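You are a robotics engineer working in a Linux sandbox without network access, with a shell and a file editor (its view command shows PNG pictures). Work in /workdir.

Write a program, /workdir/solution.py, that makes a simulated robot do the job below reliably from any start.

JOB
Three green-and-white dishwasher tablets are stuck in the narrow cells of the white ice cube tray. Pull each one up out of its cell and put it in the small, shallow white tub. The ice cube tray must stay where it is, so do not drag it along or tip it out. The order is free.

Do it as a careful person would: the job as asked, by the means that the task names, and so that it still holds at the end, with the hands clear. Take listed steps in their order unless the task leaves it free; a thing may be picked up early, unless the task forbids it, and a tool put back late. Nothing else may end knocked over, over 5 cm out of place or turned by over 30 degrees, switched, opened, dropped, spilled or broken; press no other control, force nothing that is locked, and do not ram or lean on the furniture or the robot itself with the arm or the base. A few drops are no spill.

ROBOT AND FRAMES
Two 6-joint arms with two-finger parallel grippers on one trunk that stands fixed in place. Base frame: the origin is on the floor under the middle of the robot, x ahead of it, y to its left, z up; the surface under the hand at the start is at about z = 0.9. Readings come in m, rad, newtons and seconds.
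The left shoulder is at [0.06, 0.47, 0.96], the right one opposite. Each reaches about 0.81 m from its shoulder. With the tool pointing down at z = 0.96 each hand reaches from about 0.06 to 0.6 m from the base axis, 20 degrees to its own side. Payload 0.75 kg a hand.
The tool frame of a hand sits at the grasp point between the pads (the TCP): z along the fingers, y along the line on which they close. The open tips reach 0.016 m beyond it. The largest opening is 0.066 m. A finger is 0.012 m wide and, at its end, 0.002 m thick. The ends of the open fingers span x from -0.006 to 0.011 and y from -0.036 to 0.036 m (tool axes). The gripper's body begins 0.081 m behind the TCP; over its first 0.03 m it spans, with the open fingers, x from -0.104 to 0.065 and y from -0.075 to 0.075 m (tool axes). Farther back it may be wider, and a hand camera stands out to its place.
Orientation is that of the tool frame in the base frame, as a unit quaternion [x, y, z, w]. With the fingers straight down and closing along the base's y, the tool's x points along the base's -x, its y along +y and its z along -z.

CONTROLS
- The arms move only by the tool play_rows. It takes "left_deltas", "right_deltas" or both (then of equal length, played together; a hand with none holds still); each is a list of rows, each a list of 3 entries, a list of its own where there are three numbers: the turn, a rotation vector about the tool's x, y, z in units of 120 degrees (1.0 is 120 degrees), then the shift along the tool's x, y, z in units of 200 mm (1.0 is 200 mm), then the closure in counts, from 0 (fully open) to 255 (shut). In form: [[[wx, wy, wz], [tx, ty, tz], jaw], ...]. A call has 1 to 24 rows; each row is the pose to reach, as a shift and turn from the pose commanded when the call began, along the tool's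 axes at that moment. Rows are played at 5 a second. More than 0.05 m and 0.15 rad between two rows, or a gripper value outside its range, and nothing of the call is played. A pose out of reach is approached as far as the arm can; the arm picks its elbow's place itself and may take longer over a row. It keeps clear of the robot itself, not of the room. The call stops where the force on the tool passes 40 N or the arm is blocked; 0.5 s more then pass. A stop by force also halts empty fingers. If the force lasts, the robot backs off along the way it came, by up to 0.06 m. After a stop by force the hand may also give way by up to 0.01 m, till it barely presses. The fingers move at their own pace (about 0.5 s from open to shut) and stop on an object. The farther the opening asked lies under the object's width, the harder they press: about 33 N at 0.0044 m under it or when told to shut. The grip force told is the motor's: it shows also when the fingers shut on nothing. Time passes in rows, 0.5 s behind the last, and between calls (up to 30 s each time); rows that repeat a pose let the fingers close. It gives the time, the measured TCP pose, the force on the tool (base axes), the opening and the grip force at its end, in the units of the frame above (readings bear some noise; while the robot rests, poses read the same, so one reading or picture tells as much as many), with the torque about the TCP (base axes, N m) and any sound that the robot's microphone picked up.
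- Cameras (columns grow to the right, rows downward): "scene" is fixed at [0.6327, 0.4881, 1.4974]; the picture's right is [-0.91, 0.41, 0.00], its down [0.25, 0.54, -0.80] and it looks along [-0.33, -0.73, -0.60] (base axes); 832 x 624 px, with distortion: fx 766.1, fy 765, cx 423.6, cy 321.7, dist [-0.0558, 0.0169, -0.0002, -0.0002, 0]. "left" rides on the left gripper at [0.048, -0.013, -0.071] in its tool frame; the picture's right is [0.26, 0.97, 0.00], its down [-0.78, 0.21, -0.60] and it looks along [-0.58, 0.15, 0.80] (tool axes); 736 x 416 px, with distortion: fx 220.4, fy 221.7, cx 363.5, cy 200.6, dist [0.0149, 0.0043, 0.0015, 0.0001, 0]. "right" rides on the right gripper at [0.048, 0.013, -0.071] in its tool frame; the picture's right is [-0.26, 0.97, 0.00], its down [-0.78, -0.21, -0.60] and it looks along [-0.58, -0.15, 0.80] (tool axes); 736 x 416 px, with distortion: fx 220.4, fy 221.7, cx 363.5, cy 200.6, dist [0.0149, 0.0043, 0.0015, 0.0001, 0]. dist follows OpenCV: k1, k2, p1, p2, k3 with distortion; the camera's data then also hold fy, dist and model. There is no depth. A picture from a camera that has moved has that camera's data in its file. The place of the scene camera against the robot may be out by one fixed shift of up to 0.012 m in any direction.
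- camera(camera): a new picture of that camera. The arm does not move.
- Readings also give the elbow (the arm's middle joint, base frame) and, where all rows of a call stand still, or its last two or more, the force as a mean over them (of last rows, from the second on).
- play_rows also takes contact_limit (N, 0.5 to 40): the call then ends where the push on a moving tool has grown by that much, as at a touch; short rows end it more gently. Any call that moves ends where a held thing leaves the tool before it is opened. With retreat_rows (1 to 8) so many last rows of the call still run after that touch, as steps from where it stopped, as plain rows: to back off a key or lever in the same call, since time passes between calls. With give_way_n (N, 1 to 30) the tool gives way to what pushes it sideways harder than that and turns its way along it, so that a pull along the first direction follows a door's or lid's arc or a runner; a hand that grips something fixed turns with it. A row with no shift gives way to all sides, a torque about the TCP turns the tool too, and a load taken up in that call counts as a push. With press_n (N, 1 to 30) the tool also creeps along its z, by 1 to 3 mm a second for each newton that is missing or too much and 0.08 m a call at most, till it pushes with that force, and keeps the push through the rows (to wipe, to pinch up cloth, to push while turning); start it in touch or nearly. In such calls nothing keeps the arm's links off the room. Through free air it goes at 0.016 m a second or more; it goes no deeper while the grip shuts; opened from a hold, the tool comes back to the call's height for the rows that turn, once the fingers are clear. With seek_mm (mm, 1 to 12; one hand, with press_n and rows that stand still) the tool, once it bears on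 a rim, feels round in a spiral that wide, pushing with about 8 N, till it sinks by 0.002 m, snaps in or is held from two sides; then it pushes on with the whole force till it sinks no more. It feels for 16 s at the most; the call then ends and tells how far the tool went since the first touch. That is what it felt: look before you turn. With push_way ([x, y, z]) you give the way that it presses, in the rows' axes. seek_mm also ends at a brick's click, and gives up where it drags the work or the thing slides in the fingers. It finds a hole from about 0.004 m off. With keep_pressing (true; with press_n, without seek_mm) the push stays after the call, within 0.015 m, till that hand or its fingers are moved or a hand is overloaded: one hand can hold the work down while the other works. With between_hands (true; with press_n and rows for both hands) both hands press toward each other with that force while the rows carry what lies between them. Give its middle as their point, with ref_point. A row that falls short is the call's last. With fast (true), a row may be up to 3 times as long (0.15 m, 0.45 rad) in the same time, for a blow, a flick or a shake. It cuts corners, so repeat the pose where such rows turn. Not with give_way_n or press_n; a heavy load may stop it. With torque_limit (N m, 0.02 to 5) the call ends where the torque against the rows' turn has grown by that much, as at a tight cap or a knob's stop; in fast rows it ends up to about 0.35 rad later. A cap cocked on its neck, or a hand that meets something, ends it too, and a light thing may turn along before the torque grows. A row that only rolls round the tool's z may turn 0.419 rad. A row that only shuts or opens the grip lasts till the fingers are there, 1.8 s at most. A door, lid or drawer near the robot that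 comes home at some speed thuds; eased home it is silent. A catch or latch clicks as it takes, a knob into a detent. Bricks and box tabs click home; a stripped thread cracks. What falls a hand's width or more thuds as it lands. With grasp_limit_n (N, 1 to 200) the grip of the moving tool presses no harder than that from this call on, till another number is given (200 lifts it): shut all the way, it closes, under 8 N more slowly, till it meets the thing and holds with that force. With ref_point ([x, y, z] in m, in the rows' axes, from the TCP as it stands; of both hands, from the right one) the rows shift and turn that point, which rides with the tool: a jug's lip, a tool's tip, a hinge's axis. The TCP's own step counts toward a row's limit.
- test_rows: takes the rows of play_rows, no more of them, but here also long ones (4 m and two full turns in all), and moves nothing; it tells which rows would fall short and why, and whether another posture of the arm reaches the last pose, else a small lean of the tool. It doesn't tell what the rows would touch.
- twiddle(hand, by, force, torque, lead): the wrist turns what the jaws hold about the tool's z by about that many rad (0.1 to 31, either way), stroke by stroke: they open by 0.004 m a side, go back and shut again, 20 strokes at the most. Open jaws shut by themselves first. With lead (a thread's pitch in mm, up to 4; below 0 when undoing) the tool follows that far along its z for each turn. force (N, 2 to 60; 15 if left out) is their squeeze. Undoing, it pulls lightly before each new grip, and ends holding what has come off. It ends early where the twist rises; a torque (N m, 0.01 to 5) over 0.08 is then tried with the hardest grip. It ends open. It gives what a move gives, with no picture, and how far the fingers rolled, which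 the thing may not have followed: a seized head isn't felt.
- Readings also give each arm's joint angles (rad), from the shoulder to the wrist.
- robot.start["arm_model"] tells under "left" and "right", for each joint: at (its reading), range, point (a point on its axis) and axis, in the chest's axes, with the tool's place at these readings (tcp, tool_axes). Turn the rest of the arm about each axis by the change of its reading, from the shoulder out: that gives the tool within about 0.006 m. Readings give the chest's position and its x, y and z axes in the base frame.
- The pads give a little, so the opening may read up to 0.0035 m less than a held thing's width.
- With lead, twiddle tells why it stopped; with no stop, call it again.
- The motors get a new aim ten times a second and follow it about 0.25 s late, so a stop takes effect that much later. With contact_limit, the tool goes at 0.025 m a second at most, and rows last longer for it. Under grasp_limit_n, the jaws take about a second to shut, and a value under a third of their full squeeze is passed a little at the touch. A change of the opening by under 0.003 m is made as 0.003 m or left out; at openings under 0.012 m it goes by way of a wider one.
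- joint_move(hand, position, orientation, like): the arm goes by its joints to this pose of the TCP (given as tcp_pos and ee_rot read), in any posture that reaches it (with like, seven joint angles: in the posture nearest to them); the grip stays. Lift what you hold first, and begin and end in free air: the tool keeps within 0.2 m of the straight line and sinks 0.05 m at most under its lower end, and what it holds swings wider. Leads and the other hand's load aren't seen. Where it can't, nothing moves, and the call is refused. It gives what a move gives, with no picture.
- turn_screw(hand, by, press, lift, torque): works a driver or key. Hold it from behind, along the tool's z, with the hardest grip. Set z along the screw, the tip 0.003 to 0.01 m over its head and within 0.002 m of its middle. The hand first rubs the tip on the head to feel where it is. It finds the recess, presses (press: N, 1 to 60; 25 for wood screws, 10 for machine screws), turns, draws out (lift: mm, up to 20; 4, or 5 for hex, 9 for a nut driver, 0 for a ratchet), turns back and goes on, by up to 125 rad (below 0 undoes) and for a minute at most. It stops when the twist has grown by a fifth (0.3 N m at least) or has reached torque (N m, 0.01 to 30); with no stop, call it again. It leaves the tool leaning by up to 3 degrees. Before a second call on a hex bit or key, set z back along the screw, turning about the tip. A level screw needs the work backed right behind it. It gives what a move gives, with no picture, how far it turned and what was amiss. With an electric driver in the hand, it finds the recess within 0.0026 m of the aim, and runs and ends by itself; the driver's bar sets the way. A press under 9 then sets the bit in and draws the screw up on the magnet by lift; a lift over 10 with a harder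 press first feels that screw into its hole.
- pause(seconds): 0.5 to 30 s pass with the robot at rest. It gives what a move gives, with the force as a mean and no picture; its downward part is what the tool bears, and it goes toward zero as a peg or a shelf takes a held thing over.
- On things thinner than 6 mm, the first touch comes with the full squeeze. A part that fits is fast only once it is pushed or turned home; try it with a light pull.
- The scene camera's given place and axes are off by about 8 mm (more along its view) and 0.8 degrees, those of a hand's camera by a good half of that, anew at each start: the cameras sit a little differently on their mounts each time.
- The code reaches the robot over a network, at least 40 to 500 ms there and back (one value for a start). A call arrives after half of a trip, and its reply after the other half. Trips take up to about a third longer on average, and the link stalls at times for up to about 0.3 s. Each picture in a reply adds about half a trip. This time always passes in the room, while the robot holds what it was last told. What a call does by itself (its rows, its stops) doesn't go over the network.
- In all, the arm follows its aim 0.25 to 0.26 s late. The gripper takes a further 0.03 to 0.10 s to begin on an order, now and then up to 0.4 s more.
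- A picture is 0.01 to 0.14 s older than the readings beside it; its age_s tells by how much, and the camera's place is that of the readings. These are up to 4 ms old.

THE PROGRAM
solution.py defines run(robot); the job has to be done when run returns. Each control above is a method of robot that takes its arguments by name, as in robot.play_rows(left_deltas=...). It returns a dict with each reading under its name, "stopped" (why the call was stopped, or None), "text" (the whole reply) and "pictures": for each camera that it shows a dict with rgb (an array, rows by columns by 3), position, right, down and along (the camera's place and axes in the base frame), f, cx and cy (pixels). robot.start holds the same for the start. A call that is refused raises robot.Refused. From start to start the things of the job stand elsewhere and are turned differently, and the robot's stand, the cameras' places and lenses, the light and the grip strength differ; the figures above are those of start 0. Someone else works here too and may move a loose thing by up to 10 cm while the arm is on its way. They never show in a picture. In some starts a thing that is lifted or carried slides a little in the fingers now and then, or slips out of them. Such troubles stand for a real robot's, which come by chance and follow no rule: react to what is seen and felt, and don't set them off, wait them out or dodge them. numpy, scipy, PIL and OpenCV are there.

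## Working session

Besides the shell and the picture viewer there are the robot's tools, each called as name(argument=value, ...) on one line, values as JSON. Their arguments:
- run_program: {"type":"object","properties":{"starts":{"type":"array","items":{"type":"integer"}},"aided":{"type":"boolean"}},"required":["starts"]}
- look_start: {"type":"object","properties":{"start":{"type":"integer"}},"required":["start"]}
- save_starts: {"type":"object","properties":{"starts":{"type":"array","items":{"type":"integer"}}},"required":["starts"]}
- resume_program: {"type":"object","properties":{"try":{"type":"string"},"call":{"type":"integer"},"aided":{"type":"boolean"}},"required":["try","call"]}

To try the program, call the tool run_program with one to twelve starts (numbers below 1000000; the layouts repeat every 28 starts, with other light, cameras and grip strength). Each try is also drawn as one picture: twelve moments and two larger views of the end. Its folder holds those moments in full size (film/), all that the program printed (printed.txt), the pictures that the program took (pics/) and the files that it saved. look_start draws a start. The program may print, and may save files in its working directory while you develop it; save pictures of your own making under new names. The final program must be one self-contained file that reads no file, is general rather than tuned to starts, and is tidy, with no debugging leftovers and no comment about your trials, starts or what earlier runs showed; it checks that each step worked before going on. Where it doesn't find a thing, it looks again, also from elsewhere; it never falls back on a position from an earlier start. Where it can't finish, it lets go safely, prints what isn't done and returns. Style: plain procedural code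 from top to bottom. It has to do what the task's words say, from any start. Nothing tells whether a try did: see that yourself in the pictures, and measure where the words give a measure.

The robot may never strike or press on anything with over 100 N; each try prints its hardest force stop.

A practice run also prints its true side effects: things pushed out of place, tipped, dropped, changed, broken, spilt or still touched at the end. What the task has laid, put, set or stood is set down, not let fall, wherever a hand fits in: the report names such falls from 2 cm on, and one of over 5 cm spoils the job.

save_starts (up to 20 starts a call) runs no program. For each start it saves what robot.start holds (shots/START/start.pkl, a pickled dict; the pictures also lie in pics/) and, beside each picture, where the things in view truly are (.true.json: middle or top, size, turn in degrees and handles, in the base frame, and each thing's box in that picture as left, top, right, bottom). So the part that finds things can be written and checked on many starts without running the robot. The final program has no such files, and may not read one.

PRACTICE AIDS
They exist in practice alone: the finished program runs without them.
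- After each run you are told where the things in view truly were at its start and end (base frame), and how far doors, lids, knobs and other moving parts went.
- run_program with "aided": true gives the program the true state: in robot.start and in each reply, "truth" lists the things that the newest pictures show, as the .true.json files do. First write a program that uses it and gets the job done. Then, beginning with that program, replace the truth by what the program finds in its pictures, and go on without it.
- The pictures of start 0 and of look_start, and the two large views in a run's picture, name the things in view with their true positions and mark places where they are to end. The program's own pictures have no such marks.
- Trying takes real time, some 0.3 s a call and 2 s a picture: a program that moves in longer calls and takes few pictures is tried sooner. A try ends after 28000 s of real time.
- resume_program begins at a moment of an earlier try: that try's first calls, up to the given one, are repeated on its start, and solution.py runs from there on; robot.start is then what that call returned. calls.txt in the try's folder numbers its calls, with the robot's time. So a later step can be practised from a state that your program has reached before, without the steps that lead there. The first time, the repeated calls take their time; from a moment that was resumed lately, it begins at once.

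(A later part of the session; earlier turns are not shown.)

run_program(starts=[1063,1036,1037,1038,1039,1040,1041,1042,1043,1044,1045,1046])

```text
start 1063: the program ran to its end; ended at 225 s after 245 calls; force stops 0; side effects: none; picture: runs/027_start1063/film.png
truly, at the start (base frame, m): dishwasher tablet middle [0.33, 0.083, 0.922], turned -120.0 degrees; tablet tub middle [0.526, -0.047, 0.917], turned -84.0 degrees; dishwasher tablet middle [0.326, 0.013, 0.922], turned -120.0 degrees; dishwasher tablet middle [0.321, -0.058, 0.922], turned -123.0 degrees; ice cube tray middle [0.343, 0.006, 0.916], turned -93.0 degrees; egg cup middle [0.37, 0.25, 0.931], turned -90.0 degrees; hob power key middle [0.304, -0.42, 0.906], slid to -0.0 (shut 0.0, open 0.002); kettle lid middle [0.628, 0.284, 1.078], turned -104.0 degrees; kettle middle [0.631, 0.294, 1.039], turned -104.0 degrees; cream dishwasher programme dial middle [0.257, 0.305, 0.739], turned to 90.0 degrees (shut 0.0, open 135.0); kettle switch middle [0.64, 0.166, 0.938], turned to -0.0 degrees (shut 0.0, open 14.0); hob minus key middle [0.304, -0.46, 0.906], slid to -0.0 (shut 0.0, open 0.002)
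truly, at the end (base frame, m): dishwasher tablet middle [0.501, -0.042, 0.917], turned 135.0 degrees; tablet tub middle [0.526, -0.047, 0.917], turned -84.0 degrees; dishwasher tablet middle [0.518, -0.012, 0.922], turned -45.0 degrees; dishwasher tablet middle [0.552, -0.064, 0.922], turned -46.0 degrees; ice cube tray middle [0.343, 0.007, 0.916], turned -93.0 degrees; egg cup middle [0.37, 0.25, 0.931], turned -90.0 degrees; hob power key middle [0.304, -0.42, 0.906], slid to -0.0 (shut 0.0, open 0.002); hob minus key middle [0.304, -0.46, 0.906], slid to -0.0 (shut 0.0, open 0.002); hob plus key middle [0.304, -0.5, 0.906], slid to -0.0 (shut 0.0, open 0.002); cream dishwasher programme dial middle [0.257, 0.305, 0.739], turned to 90.0 degrees (shut 0.0, open 135.0); hob one zone key middle [0.304, -0.56, 0.906], slid to -0.0 (shut 0.0, open 0.002)
truly, parts that move: hob power key slides from 0 (shut) to 2 (open) mm: -0 at the start, -0 to -0 on the way, -0 at the end; cream dishwasher programme dial turns from 0 (shut) to 135 (open) degrees: 90 at the start, 90 to 90 on the way, 90 at the end; kettle switch turns from 0 (shut) to 14 (open) degrees: -0 at the start, -0 to -0 on the way, -0 at the end; hob minus key slides from 0 (shut) to 2 (open) mm: -0 at the start, -0 to -0 on the way, -0 at the end; hob plus key slides from 0 (shut) to 2 (open) mm: -0 at the start, -0 to -0 on the way, -0 at the end; hob one zone key slides from 0 (shut) to 2 (open) mm: -0 at the start, -0 to -0 on the way, -0 at the end; top narrow drawer slides from 0 (shut) to 400 (open) mm: 0 at the start, 0 to 0 on the way, 0 at the end; second narrow drawer slides from 0 (shut) to 400 (open) mm: 0 at the start, 0 to 0 on the way, 0 at the end
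All three tablets are in the tub.

start 1036: the program ran to its end; ended at 227 s after 241 calls; force stops 0; side effects: none; picture: runs/027_start1036/film.png
truly, at the start (base frame, m): dishwasher tablet middle [0.367, -0.041, 0.922], turned -103.0 degrees; tablet tub middle [0.542, 0.056, 0.917], turned -7.0 degrees; dishwasher tablet middle [0.334, -0.103, 0.922], turned -103.0 degrees; dishwasher tablet middle [0.3, -0.165, 0.922], turned -68.0 degrees; ice cube tray middle [0.347, -0.116, 0.916], turned -118.0 degrees; egg cup middle [0.37, 0.25, 0.931], turned -90.0 degrees; hob power key middle [0.304, -0.42, 0.906], slid to -0.0 (shut 0.0, open 0.002); hob minus key middle [0.304, -0.46, 0.906], slid to -0.0 (shut 0.0, open 0.002); hob plus key middle [0.304, -0.5, 0.906], slid to -0.0 (shut 0.0, open 0.002); kettle lid middle [0.628, 0.284, 1.078], turned -104.0 degrees; kettle middle [0.63, 0.294, 1.039], turned -104.0 degrees; hob one zone key middle [0.304, -0.56, 0.906], slid to -0.0 (shut 0.0, open 0.002)
truly, at the end (base frame, m): dishwasher tablet middle [0.519, 0.043, 0.922], turned -130.0 degrees; tablet tub middle [0.544, 0.055, 0.917], turned -7.0 degrees; dishwasher tablet middle [0.567, 0.051, 0.917], turned -139.0 degrees; dishwasher tablet middle [0.547, 0.063, 0.917], turned -139.0 degrees; ice cube tray middle [0.346, -0.115, 0.916], turned -118.0 degrees; egg cup middle [0.37, 0.25, 0.931], turned -90.0 degrees; hob power key middle [0.304, -0.42, 0.906], slid to -0.0 (shut 0.0, open 0.002); hob minus key middle [0.304, -0.46, 0.906], slid to -0.0 (shut 0.0, open 0.002); hob plus key middle [0.304, -0.5, 0.906], slid to -0.0 (shut 0.0, open 0.002); cream dishwasher programme dial middle [0.257, 0.305, 0.739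], turned to 90.0 degrees (shut 0.0, open 135.0); hob one zone key middle [0.304, -0.56, 0.906], slid to -0.0 (shut 0.0, open 0.002)
truly, parts that move: hob power key slides from 0 (shut) to 2 (open) mm: -0 at the start, -0 to -0 on the way, -0 at the end; hob minus key slides from 0 (shut) to 2 (open) mm: -0 at the start, -0 to -0 on the way, -0 at the end; hob plus key slides from 0 (shut) to 2 (open) mm: -0 at the start, -0 to -0 on the way, -0 at the end; hob one zone key slides from 0 (shut) to 2 (open) mm: -0 at the start, -0 to -0 on the way, -0 at the end; top narrow drawer slides from 0 (shut) to 400 (open) mm: 0 at the start, 0 to 0 on the way, 0 at the end; kettle switch turns from 0 (shut) to 14 (open) degrees: -0 at the start, -0 to -0 on the way, -0 at the end; second narrow drawer slides from 0 (shut) to 400 (open) mm: 0 at the start, 0 to 0 on the way, 0 at the end; cream dishwasher programme dial turns from 0 (shut) to 135 (open) degrees: 90 at the start, 90 to 90 on the way, 90 at the end
All three tablets are in the tub.

start 1037: the program ran to its end; ended at 242 s after 253 calls; force stops 0; side effects: none; picture: runs/027_start1037/film.png
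truly, at the start (base frame, m): dishwasher tablet middle [0.424, -0.157, 0.922], turned 82.0 degrees; tablet tub middle [0.581, -0.115, 0.917], turned 42.0 degrees; dishwasher tablet middle [0.402, -0.091, 0.922], turned 82.0 degrees; dishwasher tablet middle [0.38, -0.023, 0.922], turned 79.0 degrees; ice cube tray middle [0.383, -0.091, 0.916], turned 108.0 degrees; egg cup middle [0.37, 0.25, 0.931], turned -90.0 degrees; hob power key middle [0.304, -0.42, 0.906], slid to -0.0 (shut 0.0, open 0.002); hob minus key middle [0.304, -0.46, 0.906], slid to -0.0 (shut 0.0, open 0.002); hob plus key middle [0.304, -0.5, 0.906], slid to -0.0 (shut 0.0, open 0.002); hob one zone key middle [0.304, -0.56, 0.906], slid to -0.0 (shut 0.0, open 0.002); kettle lid middle [0.628, 0.284, 1.078], turned -104.0 degrees; kettle switch middle [0.64, 0.166, 0.938], turned to -0.0 degrees (shut 0.0, open 14.0); kettle middle [0.631, 0.294, 1.039], turned -104.0 degrees; saucepan lid middle [0.685, -0.335, 1.021], turned -115.0 degrees; hob two zone key middle [0.304, -0.6, 0.906], slid to -0.0 (shut 0.0, open 0.002); cream dishwasher programme dial middle [0.257, 0.305, 0.739], turned to 90.0 degrees (shut 0.0, open 135.0)
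truly, at the end (base frame, m): dishwasher tablet middle [0.624, -0.107, 0.922], turned 142.0 degrees; tablet tub middle [0.581, -0.115, 0.917], turned 42.0 degrees; dishwasher tablet middle [0.562, -0.109, 0.922], turned 115.0 degrees; dishwasher tablet middle [0.582, -0.143, 0.922], turned 115.0 degrees; ice cube tray middle [0.381, -0.089, 0.916], turned 108.0 degrees; egg cup middle [0.37, 0.25, 0.931], turned -90.0 degrees; hob power key middle [0.304, -0.42, 0.906], slid to -0.0 (shut 0.0, open 0.002); hob minus key middle [0.304, -0.46, 0.906], slid to -0.0 (shut 0.0, open 0.002); cream dishwasher programme dial middle [0.257, 0.305, 0.739], turned to 90.0 degrees (shut 0.0, open 135.0); hob plus key middle [0.304, -0.5, 0.906], slid to -0.0 (shut 0.0, open 0.002); hob one zone key middle [0.304, -0.56, 0.906], slid to -0.0 (shut 0.0, open 0.002)
truly, parts that move: hob power key slides from 0 (shut) to 2 (open) mm: -0 at the start, -0 to -0 on the way, -0 at the end; hob minus key slides from 0 (shut) to 2 (open) mm: -0 at the start, -0 to -0 on the way, -0 at the end; hob plus key slides from 0 (shut) to 2 (open) mm: -0 at the start, -0 to -0 on the way, -0 at the end; hob one zone key slides from 0 (shut) to 2 (open) mm: -0 at the start, -0 to -0 on the way, -0 at the end; kettle switch turns from 0 (shut) to 14 (open) degrees: -0 at the start, -0 to -0 on the way, -0 at the end; hob two zone key slides from 0 (shut) to 2 (open) mm: -0 at the start, -0 to -0 on the way, -0 at the end; cream dishwasher programme dial turns from 0 (shut) to 135 (open) degrees: 90 at the start, 90 to 90 on the way, 90 at the end; top narrow drawer slides from 0 (shut) to 400 (open) mm: 0 at the start, 0 to 0 on the way, 0 at the end
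All three tablets are in the tub.

start 1038: the program ran to its end; ended at 303 s after 277 calls; force stops 0; side effects: none; picture: runs/027_start1038/film.png
truly, at the start (base frame, m): dishwasher tablet middle [0.325, -0.108, 0.922], turned 8.0 degrees; tablet tub middle [0.563, -0.029, 0.917], turned -86.0 degrees; dishwasher tablet middle [0.374, -0.057, 0.922], turned -14.0 degrees; dishwasher tablet middle [0.422, -0.007, 0.922], turned 8.0 degrees; ice cube tray middle [0.364, -0.041, 0.916], turned 46.0 degrees; egg cup middle [0.37, 0.25, 0.931], turned -90.0 degrees; hob power key middle [0.304, -0.42, 0.906], slid to -0.0 (shut 0.0, open 0.002); hob minus key middle [0.304, -0.46, 0.906], slid to -0.0 (shut 0.0, open 0.002); hob plus key middle [0.304, -0.5, 0.906], slid to -0.0 (shut 0.0, open 0.002); kettle lid middle [0.628, 0.284, 1.078], turned -104.0 degrees; hob one zone key middle [0.304, -0.56, 0.906], slid to -0.0 (shut 0.0, open 0.002); kettle middle [0.63, 0.294, 1.039], turned -104.0 degrees; kettle switch middle [0.64, 0.166, 0.938], turned to -0.0 degrees (shut 0.0, open 14.0); saucepan lid middle [0.685, -0.335, 1.021], turned -115.0 degrees; cream dishwasher programme dial middle [0.257, 0.305, 0.739], turned to 90.0 degrees (shut 0.0, open 135.0); saucepan middle [0.65, -0.41, 0.955], turned -115.0 degrees
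truly, at the end (base frame, m): dishwasher tablet middle [0.556, 0.01, 0.922], turned -29.0 degrees; tablet tub middle [0.563, -0.029, 0.917], turned -86.0 degrees; dishwasher tablet middle [0.576, -0.052, 0.922], turned -31.0 degrees; dishwasher tablet middle [0.582, -0.003, 0.922], turned 45.0 degrees; ice cube tray middle [0.367, -0.036, 0.916], turned 46.0 degrees; egg cup middle [0.37, 0.25, 0.931], turned -90.0 degrees; hob power key middle [0.304, -0.42, 0.906], slid to -0.0 (shut 0.0, open 0.002); hob minus key middle [0.304, -0.46, 0.906], slid to -0.0 (shut 0.0, open 0.002); cream dishwasher programme dial middle [0.257, 0.305, 0.739], turned to 90.0 degrees (shut 0.0, open 135.0); hob plus key middle [0.304, -0.5, 0.906], slid to -0.0 (shut 0.0, open 0.002); hob one zone key middle [0.304, -0.56, 0.906], slid to -0.0 (shut 0.0, open 0.002)
truly, parts that move: hob power key slides from 0 (shut) to 2 (open) mm: -0 at the start, -0 to -0 on the way, -0 at the end; hob minus key slides from 0 (shut) to 2 (open) mm: -0 at the start, -0 to -0 on the way, -0 at the end; hob plus key slides from 0 (shut) to 2 (open) mm: -0 at the start, -0 to -0 on the way, -0 at the end; hob one zone key slides from 0 (shut) to 2 (open) mm: -0 at the start, -0 to -0 on the way, -0 at the end; kettle switch turns from 0 (shut) to 14 (open) degrees: -0 at the start, -0 to -0 on the way, -0 at the end; cream dishwasher programme dial turns from 0 (shut) to 135 (open) degrees: 90 at the start, 90 to 90 on the way, 90 at the end; top narrow drawer slides from 0 (shut) to 400 (open) mm: 0 at the start, 0 to 0 on the way, 0 at the end; second narrow drawer slides from 0 (shut) to 400 (open) mm: 0 at the start, 0 to 0 on the way, 0 at the end
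All three tablets are in the tub.

start 1039: the program ran to its end; ended at 227 s after 249 calls; force stops 0; side effects: none; picture: runs/027_start1039/film.png
truly, at the start (base frame, m): dishwasher tablet middle [0.308, -0.134, 0.922], turned 22.0 degrees; tablet tub middle [0.541, -0.072, 0.917], turned -174.0 degrees; dishwasher tablet middle [0.35, -0.075, 0.922], turned 29.0 degrees; dishwasher tablet middle [0.39, -0.021, 0.922], turned 21.0 degrees; ice cube tray middle [0.337, -0.062, 0.916], turned 54.0 degrees; egg cup middle [0.37, 0.25, 0.931], turned -90.0 degrees; hob power key middle [0.304, -0.42, 0.906], slid to -0.0 (shut 0.0, open 0.002); hob minus key middle [0.304, -0.46, 0.906], slid to -0.0 (shut 0.0, open 0.002); hob plus key middle [0.304, -0.5, 0.906], slid to -0.0 (shut 0.0, open 0.002); kettle lid middle [0.628, 0.284, 1.078], turned -104.0 degrees; kettle switch middle [0.64, 0.166, 0.938], turned to -0.0 degrees (shut 0.0, open 14.0); kettle middle [0.631, 0.294, 1.039], turned -104.0 degrees; saucepan lid middle [0.685, -0.335, 1.021], turned -115.0 degrees; hob one zone key middle [0.304, -0.56, 0.906], slid to -0.0 (shut 0.0, open 0.002); top narrow drawer middle [0.487, -0.034, 0.739], slid to 0.0 (shut 0.0, open 0.4); saucepan middle [0.65, -0.41, 0.955], turned -115.0 degrees
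truly, at the end (base frame, m): dishwasher tablet middle [0.574, -0.077, 0.922], turned 129.0 degrees; tablet tub middle [0.541, -0.072, 0.917], turned -174.0 degrees; dishwasher tablet middle [0.524, -0.058, 0.922], turned 130.0 degrees; dishwasher tablet middle [0.53, -0.086, 0.922], turned 32.0 degrees; ice cube tray middle [0.337, -0.062, 0.916], turned 54.0 degrees; egg cup middle [0.37, 0.25, 0.931], turned -90.0 degrees; hob power key middle [0.304, -0.42, 0.906], slid to -0.0 (shut 0.0, open 0.002); hob minus key middle [0.304, -0.46, 0.906], slid to -0.0 (shut 0.0, open 0.002); hob plus key middle [0.304, -0.5, 0.906], slid to -0.0 (shut 0.0, open 0.002); cream dishwasher programme dial middle [0.257, 0.305, 0.739], turned to 90.0 degrees (shut 0.0, open 135.0); hob one zone key middle [0.304, -0.56, 0.906], slid to -0.0 (shut 0.0, open 0.002)
truly, parts that move: hob power key slides from 0 (shut) to 2 (open) mm: -0 at the start, -0 to -0 on the way, -0 at the end; hob minus key slides from 0 (shut) to 2 (open) mm: -0 at the start, -0 to -0 on the way, -0 at the end; hob plus key slides from 0 (shut) to 2 (open) mm: -0 at the start, -0 to -0 on the way, -0 at the end; kettle switch turns from 0 (shut) to 14 (open) degrees: -0 at the start, -0 to -0 on the way, -0 at the end; hob one zone key slides from 0 (shut) to 2 (open) mm: -0 at the start, -0 to -0 on the way, -0 at the end; top narrow drawer slides from 0 (shut) to 400 (open) mm: 0 at the start, 0 to 0 on the way, 0 at the end; cream dishwasher programme dial turns from 0 (shut) to 135 (open) degrees: 90 at the start, 90 to 90 on the way, 90 at the end; second narrow drawer slides from 0 (shut) to 400 (open) mm: 0 at the start, 0 to 0 on the way, 0 at the end
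All three tablets are in the tub.

start 1040: the program ran to its end; ended at 309 s after 225 calls; force stops 0; side effects: none; picture: runs/027_start1040/film.png
truly, at the start (base frame, m): dishwasher tablet middle [0.388, 0.062, 0.922], turned -121.0 degrees; tablet tub middle [0.586, -0.096, 0.917], turned -156.0 degrees; dishwasher tablet middle [0.383, -0.008, 0.922], turned -121.0 degrees; dishwasher tablet middle [0.377, -0.079, 0.922], turned -124.0 degrees; ice cube tray middle [0.4, -0.015, 0.916], turned -94.0 degrees; egg cup middle [0.37, 0.2, 0.931], turned -90.0 degrees; hob power key middle [0.304, -0.47, 0.906], slid to -0.0 (shut 0.0, open 0.002); kettle lid middle [0.628, 0.234, 1.078], turned -104.0 degrees; hob minus key middle [0.304, -0.51, 0.906], slid to -0.0 (shut 0.0, open 0.002); kettle middle [0.631, 0.244, 1.039], turned -104.0 degrees; kettle switch middle [0.64, 0.116, 0.938], turned to -0.0 degrees (shut 0.0, open 14.0); cream dishwasher programme dial middle [0.257, 0.255, 0.739], turned to 90.0 degrees (shut 0.0, open 135.0); hob plus key middle [0.304, -0.55, 0.906], slid to -0.0 (shut 0.0, open 0.002); kettle base middle [0.628, 0.234, 0.911], turned -104.0 degrees; top narrow drawer middle [0.487, -0.084, 0.739], slid to 0.0 (shut 0.0, open 0.4); saucepan lid middle [0.685, -0.385, 1.021], turned -115.0 degrees
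truly, at the end (base frame, m): dishwasher tablet middle [0.61, -0.068, 0.922], turned 169.0 degrees; tablet tub middle [0.586, -0.096, 0.917], turned -156.0 degrees; dishwasher tablet middle [0.587, -0.115, 0.922], turned -46.0 degrees; dishwasher tablet middle [0.563, -0.081, 0.922], turned -50.0 degrees; ice cube tray middle [0.397, -0.019, 0.916], turned -93.0 degrees; egg cup middle [0.37, 0.2, 0.931], turned -90.0 degrees; hob power key middle [0.304, -0.47, 0.906], slid to -0.0 (shut 0.0, open 0.002); cream dishwasher programme dial middle [0.257, 0.255, 0.739], turned to 90.0 degrees (shut 0.0, open 135.0); hob minus key middle [0.304, -0.51, 0.906], slid to -0.0 (shut 0.0, open 0.002); hob plus key middle [0.304, -0.55, 0.906], slid to -0.0 (shut 0.0, open 0.002)
truly, parts that move: hob power key slides from 0 (shut) to 2 (open) mm: -0 at the start, -0 to -0 on the way, -0 at the end; hob minus key slides from 0 (shut) to 2 (open) mm: -0 at the start, -0 to -0 on the way, -0 at the end; kettle switch turns from 0 (shut) to 14 (open) degrees: -0 at the start, -0 to -0 on the way, -0 at the end; cream dishwasher programme dial turns from 0 (shut) to 135 (open) degrees: 90 at the start, 90 to 90 on the way, 90 at the end; hob plus key slides from 0 (shut) to 2 (open) mm: -0 at the start, -0 to -0 on the way, -0 at the end; top narrow drawer slides from 0 (shut) to 400 (open) mm: 0 at the start, 0 to 0 on the way, 0 at the end; second narrow drawer slides from 0 (shut) to 400 (open) mm: 0 at the start, 0 to 0 on the way, 0 at the end
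All three tablets are in the tub.

start 1041: the program ran to its end; ended at 232 s after 227 calls; force stops 0; side effects: none; picture: runs/027_start1041/film.png
truly, at the start (base frame, m): dishwasher tablet middle [0.37, -0.112, 0.922], turned 58.0 degrees; tablet tub middle [0.567, 0.024, 0.917], turned -32.0 degrees; dishwasher tablet middle [0.349, -0.046, 0.922], turned 58.0 degrees; dishwasher tablet middle [0.328, 0.022, 0.922], turned 59.0 degrees; ice cube tray middle [0.33, -0.046, 0.916], turned 108.0 degrees; egg cup middle [0.37, 0.25, 0.931], turned -90.0 degrees; hob power key middle [0.304, -0.42, 0.906], slid to -0.0 (shut 0.0, open 0.002); kettle lid middle [0.628, 0.284, 1.078], turned -104.0 degrees; hob minus key middle [0.304, -0.46, 0.906], slid to -0.0 (shut 0.0, open 0.002); kettle switch middle [0.64, 0.166, 0.938], turned to -0.0 degrees (shut 0.0, open 14.0); kettle middle [0.63, 0.294, 1.039], turned -104.0 degrees; cream dishwasher programme dial middle [0.257, 0.305, 0.739], turned to 90.0 degrees (shut 0.0, open 135.0); hob plus key middle [0.304, -0.5, 0.906], slid to -0.0 (shut 0.0, open 0.002)
truly, at the end (base frame, m): dishwasher tablet middle [0.555, 0.004, 0.917], turned -133.0 degrees; tablet tub middle [0.567, 0.024, 0.917], turned -32.0 degrees; dishwasher tablet middle [0.579, -0.008, 0.917], turned -133.0 degrees; dishwasher tablet middle [0.544, 0.037, 0.922], turned 160.0 degrees; ice cube tray middle [0.33, -0.046, 0.916], turned 108.0 degrees; egg cup middle [0.37, 0.25, 0.931], turned -90.0 degrees; hob power key middle [0.304, -0.42, 0.906], slid to -0.0 (shut 0.0, open 0.002); hob minus key middle [0.304, -0.46, 0.906], slid to -0.0 (shut 0.0, open 0.002); hob plus key middle [0.304, -0.5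, 0.906], slid to -0.0 (shut 0.0, open 0.002); cream dishwasher programme dial middle [0.257, 0.305, 0.739], turned to 90.0 degrees (shut 0.0, open 135.0); hob one zone key middle [0.304, -0.56, 0.906], slid to -0.0 (shut 0.0, open 0.002)
truly, parts that move: hob power key slides from 0 (shut) to 2 (open) mm: -0 at the start, -0 to -0 on the way, -0 at the end; hob minus key slides from 0 (shut) to 2 (open) mm: -0 at the start, -0 to -0 on the way, -0 at the end; kettle switch turns from 0 (shut) to 14 (open) degrees: -0 at the start, -0 to -0 on the way, -0 at the end; cream dishwasher programme dial turns from 0 (shut) to 135 (open) degrees: 90 at the start, 90 to 90 on the way, 90 at the end; hob plus key slides from 0 (shut) to 2 (open) mm: -0 at the start, -0 to -0 on the way, -0 at the end; hob one zone key slides from 0 (shut) to 2 (open) mm: -0 at the start, -0 to -0 on the way, -0 at the end; top narrow drawer slides from 0 (shut) to 400 (open) mm: 0 at the start, 0 to 0 on the way, 0 at the end; second narrow drawer slides from 0 (shut) to 400 (open) mm: 0 at the start, 0 to 0 on the way, 0 at the end
All three tablets are in the tub.

start 1042: the program ran to its end; ended at 248 s after 244 calls; force stops 0; side effects: none; picture: runs/027_start1042/film.png
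truly, at the start (base frame, m): dishwasher tablet middle [0.303, -0.009, 0.922], turned -114.0 degrees; tablet tub middle [0.543, -0.006, 0.917], turned 165.0 degrees; dishwasher tablet middle [0.306, -0.079, 0.922], turned -114.0 degrees; dishwasher tablet middle [0.309, -0.15, 0.922], turned -117.0 degrees; ice cube tray middle [0.324, -0.084, 0.916], turned -87.0 degrees; egg cup middle [0.37, 0.2, 0.931], turned -90.0 degrees; hob power key middle [0.304, -0.47, 0.906], slid to -0.0 (shut 0.0, open 0.002); kettle lid middle [0.628, 0.234, 1.078], turned -104.0 degrees; kettle middle [0.631, 0.244, 1.039], turned -104.0 degrees; hob minus key middle [0.304, -0.51, 0.906], slid to -0.0 (shut 0.0, open 0.002); kettle switch middle [0.64, 0.116, 0.938], turned to -0.0 degrees (shut 0.0, open 14.0); kettle base middle [0.628, 0.234, 0.911], turned -104.0 degrees; hob plus key middle [0.304, -0.55, 0.906], slid to -0.0 (shut 0.0, open 0.002); top narrow drawer middle [0.487, -0.084, 0.739], slid to 0.0 (shut 0.0, open 0.4)
truly, at the end (base frame, m): dishwasher tablet middle [0.532, 0.018, 0.922], turned -29.0 degrees; tablet tub middle [0.543, -0.006, 0.917], turned 165.0 degrees; dishwasher tablet middle [0.576, -0.01, 0.922], turned -29.0 degrees; dishwasher tablet middle [0.548, -0.004, 0.922], turned -65.0 degrees; ice cube tray middle [0.321, -0.089, 0.916], turned -88.0 degrees; egg cup middle [0.37, 0.2, 0.931], turned -90.0 degrees; hob power key middle [0.304, -0.47, 0.906], slid to -0.0 (shut 0.0, open 0.002); cream dishwasher programme dial middle [0.257, 0.255, 0.739], turned to 90.0 degrees (shut 0.0, open 135.0); hob minus key middle [0.304, -0.51, 0.906], slid to -0.0 (shut 0.0, open 0.002); hob plus key middle [0.304, -0.55, 0.906], slid to -0.0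 (shut 0.0, open 0.002)
truly, parts that move: hob power key slides from 0 (shut) to 2 (open) mm: -0 at the start, -0 to -0 on the way, -0 at the end; hob minus key slides from 0 (shut) to 2 (open) mm: -0 at the start, -0 to -0 on the way, -0 at the end; kettle switch turns from 0 (shut) to 14 (open) degrees: -0 at the start, -0 to -0 on the way, -0 at the end; hob plus key slides from 0 (shut) to 2 (open) mm: -0 at the start, -0 to -0 on the way, -0 at the end; top narrow drawer slides from 0 (shut) to 400 (open) mm: 0 at the start, 0 to 0 on the way, 0 at the end; cream dishwasher programme dial turns from 0 (shut) to 135 (open) degrees: 90 at the start, 90 to 90 on the way, 90 at the end; second narrow drawer slides from 0 (shut) to 400 (open) mm: 0 at the start, 0 to 0 on the way, 0 at the end
All three tablets are in the tub.

start 1043: the program ran to its end; ended at 287 s after 256 calls; force stops 0; side effects: none; picture: runs/027_start1043/film.png
truly, at the start (base frame, m): dishwasher tablet middle [0.317, 0.036, 0.922], turned -92.0 degrees; tablet tub middle [0.569, -0.098, 0.917], turned 157.0 degrees; dishwasher tablet middle [0.345, -0.028, 0.922], turned -92.0 degrees; dishwasher tablet middle [0.374, -0.093, 0.922], turned -95.0 degrees; ice cube tray middle [0.364, -0.026, 0.916], turned -66.0 degrees; egg cup middle [0.37, 0.25, 0.931], turned -90.0 degrees; hob power key middle [0.304, -0.42, 0.906], slid to -0.0 (shut 0.0, open 0.002); hob minus key middle [0.304, -0.46, 0.906], slid to -0.0 (shut 0.0, open 0.002); hob plus key middle [0.304, -0.5, 0.906], slid to -0.0 (shut 0.0, open 0.002); kettle lid middle [0.628, 0.284, 1.078], turned -104.0 degrees; kettle switch middle [0.64, 0.166, 0.938], turned to -0.0 degrees (shut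 0.0, open 14.0); kettle middle [0.63, 0.294, 1.039], turned -104.0 degrees; saucepan lid middle [0.685, -0.335, 1.021], turned -115.0 degrees; hob one zone key middle [0.304, -0.56, 0.906], slid to -0.0 (shut 0.0, open 0.002); cream dishwasher programme dial middle [0.257, 0.305, 0.739], turned to 90.0 degrees (shut 0.0, open 135.0); saucepan middle [0.65, -0.41, 0.955], turned -115.0 degrees
truly, at the end (base frame, m): dishwasher tablet middle [0.546, -0.076, 0.922], turned -47.0 degrees; tablet tub middle [0.569, -0.098, 0.917], turned 157.0 degrees; dishwasher tablet middle [0.599, -0.11, 0.922], turned -47.0 degrees; dishwasher tablet middle [0.565, -0.098, 0.922], turned -46.0 degrees; ice cube tray middle [0.362, -0.03, 0.916], turned -65.0 degrees; egg cup middle [0.37, 0.25, 0.931], turned -90.0 degrees; hob power key middle [0.304, -0.42, 0.906], slid to -0.0 (shut 0.0, open 0.002); hob minus key middle [0.304, -0.46, 0.906], slid to -0.0 (shut 0.0, open 0.002); hob plus key middle [0.304, -0.5, 0.906], slid to -0.0 (shut 0.0, open 0.002); cream dishwasher programme dial middle [0.257, 0.305, 0.739], turned to 90.0 degrees (shut 0.0, open 135.0); hob one zone key middle [0.304, -0.56, 0.906], slid to -0.0 (shut 0.0, open 0.002); hob two zone key middle [0.304, -0.6, 0.906], slid to -0.0 (shut 0.0, open 0.002)
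truly, parts that move: hob power key slides from 0 (shut) to 2 (open) mm: -0 at the start, -0 to -0 on the way, -0 at the end; hob minus key slides from 0 (shut) to 2 (open) mm: -0 at the start, -0 to -0 on the way, -0 at the end; hob plus key slides from 0 (shut) to 2 (open) mm: -0 at the start, -0 to -0 on the way, -0 at the end; kettle switch turns from 0 (shut) to 14 (open) degrees: -0 at the start, -0 to -0 on the way, -0 at the end; hob one zone key slides from 0 (shut) to 2 (open) mm: -0 at the start, -0 to -0 on the way, -0 at the end; cream dishwasher programme dial turns from 0 (shut) to 135 (open) degrees: 90 at the start, 90 to 90 on the way, 90 at the end; top narrow drawer slides from 0 (shut) to 400 (open) mm: 0 at the start, 0 to 0 on the way, 0 at the end; second narrow drawer slides from 0 (shut) to 400 (open) mm: 0 at the start, 0 to 0 on the way, 0 at the end
All three tablets are in the tub.

start 1044: the program ran to its end; ended at 237 s after 241 calls; force stops 0; side effects: none; picture: runs/027_start1044/film.png
truly, at the start (base frame, m): dishwasher tablet middle [0.421, -0.08, 0.922], turned 96.0 degrees; tablet tub middle [0.577, 0.03, 0.917], turned 16.0 degrees; dishwasher tablet middle [0.365, -0.036, 0.922], turned 96.0 degrees; dishwasher tablet middle [0.31, 0.008, 0.922], turned 112.0 degrees; ice cube tray middle [0.35, -0.047, 0.916], turned 142.0 degrees; egg cup middle [0.37, 0.2, 0.931], turned -90.0 degrees; kettle lid middle [0.628, 0.234, 1.078], turned -104.0 degrees; kettle middle [0.631, 0.244, 1.039], turned -104.0 degrees; kettle switch middle [0.64, 0.116, 0.938], turned to -0.0 degrees (shut 0.0, open 14.0); cream dishwasher programme dial middle [0.257, 0.255, 0.739], turned to 90.0 degrees (shut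 0.0, open 135.0); hob power key middle [0.304, -0.47, 0.906], slid to -0.0 (shut 0.0, open 0.002); kettle base middle [0.628, 0.234, 0.911], turned -104.0 degrees; top narrow drawer middle [0.487, -0.084, 0.739], slid to 0.0 (shut 0.0, open 0.4)
truly, at the end (base frame, m): dishwasher tablet middle [0.594, 0.017, 0.917], turned -137.0 degrees; tablet tub middle [0.577, 0.03, 0.917], turned 16.0 degrees; dishwasher tablet middle [0.581, 0.047, 0.917], turned -135.0 degrees; dishwasher tablet middle [0.565, 0.005, 0.922], turned -118.0 degrees; ice cube tray middle [0.347, -0.045, 0.916], turned 142.0 degrees; egg cup middle [0.37, 0.2, 0.931], turned -90.0 degrees; hob power key middle [0.304, -0.47, 0.906], slid to -0.0 (shut 0.0, open 0.002); hob minus key middle [0.304, -0.51, 0.906], slid to -0.0 (shut 0.0, open 0.002); cream dishwasher programme dial middle [0.257, 0.255, 0.739], turned to 90.0 degrees (shut 0.0, open 135.0); hob plus key middle [0.304, -0.55, 0.906], slid to -0.0 (shut 0.0, open 0.002)
truly, parts that move: kettle switch turns from 0 (shut) to 14 (open) degrees: -0 at the start, -0 to -0 on the way, -0 at the end; cream dishwasher programme dial turns from 0 (shut) to 135 (open) degrees: 90 at the start, 90 to 90 on the way, 90 at the end; hob power key slides from 0 (shut) to 2 (open) mm: -0 at the start, -0 to -0 on the way, -0 at the end; top narrow drawer slides from 0 (shut) to 400 (open) mm: 0 at the start, 0 to 0 on the way, 0 at the end; hob minus key slides from 0 (shut) to 2 (open) mm: -0 at the start, -0 to -0 on the way, -0 at the end; hob plus key slides from 0 (shut) to 2 (open) mm: -0 at the start, -0 to -0 on the way, -0 at the end; second narrow drawer slides from 0 (shut) to 400 (open) mm: 0 at the start, 0 to 0 on the way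, 0 at the end
All three tablets are in the tub.

start 1045: the program ran to its end; ended at 240 s after 240 calls; force stops 0; side effects: none; picture: runs/027_start1045/film.png
truly, at the start (base frame, m): dishwasher tablet middle [0.415, -0.136, 0.922], turned 65.0 degrees; tablet tub middle [0.543, 0.035, 0.917], turned 1.0 degrees; dishwasher tablet middle [0.414, -0.066, 0.922], turned 65.0 degrees; dishwasher tablet middle [0.413, 0.005, 0.922], turned 62.0 degrees; ice cube tray middle [0.396, -0.061, 0.916], turned 91.0 degrees; egg cup middle [0.37, 0.25, 0.931], turned -90.0 degrees; hob power key middle [0.304, -0.42, 0.906], slid to -0.0 (shut 0.0, open 0.002); hob minus key middle [0.304, -0.46, 0.906], slid to -0.0 (shut 0.0, open 0.002); kettle lid middle [0.628, 0.284, 1.078], turned -104.0 degrees; kettle switch middle [0.64, 0.166, 0.938], turned to -0.0 degrees (shut 0.0, open 14.0); kettle middle [0.631, 0.294, 1.039], turned -104.0 degrees; hob plus key middle [0.304, -0.5, 0.906], slid to -0.0 (shut 0.0, open 0.002); top narrow drawer middle [0.487, -0.034, 0.739], slid to 0.0 (shut 0.0, open 0.4)
truly, at the end (base frame, m): dishwasher tablet middle [0.542, 0.01, 0.917], turned -133.0 degrees; tablet tub middle [0.543, 0.035, 0.917], turned 1.0 degrees; dishwasher tablet middle [0.51, 0.035, 0.917], turned -131.0 degrees; dishwasher tablet middle [0.528, 0.024, 0.922], turned 162.0 degrees; ice cube tray middle [0.395, -0.062, 0.916], turned 91.0 degrees; egg cup middle [0.37, 0.25, 0.931], turned -90.0 degrees; hob power key middle [0.304, -0.42, 0.906], slid to -0.0 (shut 0.0, open 0.002); hob minus key middle [0.304, -0.46, 0.906], slid to -0.0 (shut 0.0, open 0.002); hob plus key middle [0.304, -0.5, 0.906], slid to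 -0.0 (shut 0.0, open 0.002); cream dishwasher programme dial middle [0.257, 0.305, 0.739], turned to 90.0 degrees (shut 0.0, open 135.0); hob one zone key middle [0.304, -0.56, 0.906], slid to -0.0 (shut 0.0, open 0.002)
truly, parts that move: hob power key slides from 0 (shut) to 2 (open) mm: -0 at the start, -0 to -0 on the way, -0 at the end; hob minus key slides from 0 (shut) to 2 (open) mm: -0 at the start, -0 to -0 on the way, -0 at the end; kettle switch turns from 0 (shut) to 14 (open) degrees: -0 at the start, -0 to -0 on the way, -0 at the end; hob plus key slides from 0 (shut) to 2 (open) mm: -0 at the start, -0 to -0 on the way, -0 at the end; top narrow drawer slides from 0 (shut) to 400 (open) mm: 0 at the start, 0 to 0 on the way, 0 at the end; hob one zone key slides from 0 (shut) to 2 (open) mm: -0 at the start, -0 to -0 on the way, -0 at the end; cream dishwasher programme dial turns from 0 (shut) to 135 (open) degrees: 90 at the start, 90 to 90 on the way, 90 at the end; second narrow drawer slides from 0 (shut) to 400 (open) mm: 0 at the start, 0 to 0 on the way, 0 at the end
All three tablets are in the tub.

start 1046: the program ran to its end; ended at 285 s after 272 calls; force stops 0; side effects: none; picture: runs/027_start1046/film.png
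truly, at the start (base frame, m): dishwasher tablet middle [0.408, -0.092, 0.922], turned 78.0 degrees; tablet tub middle [0.588, 0.066, 0.917], turned -98.0 degrees; dishwasher tablet middle [0.391, -0.024, 0.922], turned 78.0 degrees; dishwasher tablet middle [0.373, 0.045, 0.922], turned 75.0 degrees; ice cube tray middle [0.372, -0.023, 0.916], turned 104.0 degrees; egg cup middle [0.37, 0.25, 0.931], turned -90.0 degrees; hob power key middle [0.304, -0.42, 0.906], slid to -0.0 (shut 0.0, open 0.002); kettle lid middle [0.628, 0.284, 1.078], turned -104.0 degrees; kettle middle [0.631, 0.294, 1.039], turned -104.0 degrees; hob minus key middle [0.304, -0.46, 0.906], slid to -0.0 (shut 0.0, open 0.002); cream dishwasher programme dial middle [0.257, 0.305, 0.739], turned to 90.0 degrees (shut 0.0, open 135.0); kettle switch middle [0.64, 0.166, 0.938], turned to -0.0 degrees (shut 0.0, open 14.0); top narrow drawer middle [0.487, -0.034, 0.739], slid to 0.0 (shut 0.0, open 0.4)
truly, at the end (base frame, m): dishwasher tablet middle [0.583, 0.031, 0.917], turned -136.0 degrees; tablet tub middle [0.583, 0.068, 0.917], turned -99.0 degrees; dishwasher tablet middle [0.565, 0.042, 0.922], turned 166.0 degrees; dishwasher tablet middle [0.595, 0.078, 0.922], turned 50.0 degrees; ice cube tray middle [0.375, -0.021, 0.916], turned 104.0 degrees; egg cup middle [0.37, 0.25, 0.931], turned -90.0 degrees; hob power key middle [0.304, -0.42, 0.906], slid to -0.0 (shut 0.0, open 0.002); hob minus key middle [0.304, -0.46, 0.906], slid to -0.0 (shut 0.0, open 0.002); hob plus key middle [0.304, -0.5, 0.906], slid to -0.0 (shut 0.0, open 0.002); cream dishwasher programme dial middle [0.257, 0.305, 0.739], turned to 90.0 degrees (shut 0.0, open 135.0); hob one zone key middle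 [0.304, -0.56, 0.906], slid to -0.0 (shut 0.0, open 0.002)
truly, parts that move: hob power key slides from 0 (shut) to 2 (open) mm: -0 at the start, -0 to -0 on the way, -0 at the end; hob minus key slides from 0 (shut) to 2 (open) mm: -0 at the start, -0 to -0 on the way, -0 at the end; cream dishwasher programme dial turns from 0 (shut) to 135 (open) degrees: 90 at the start, 90 to 90 on the way, 90 at the end; kettle switch turns from 0 (shut) to 14 (open) degrees: -0 at the start, -0 to -0 on the way, -0 at the end; top narrow drawer slides from 0 (shut) to 400 (open) mm: 0 at the start, 0 to 0 on the way, 0 at the end; hob plus key slides from 0 (shut) to 2 (open) mm: -0 at the start, -0 to -0 on the way, -0 at the end; hob one zone key slides from 0 (shut) to 2 (open) mm: -0 at the start, -0 to -0 on the way, -0 at the end; second narrow drawer slides from 0 (shut) to 400 (open) mm: 0 at the start, 0 to 0 on the way, 0 at the end
All three tablets are in the tub.
```

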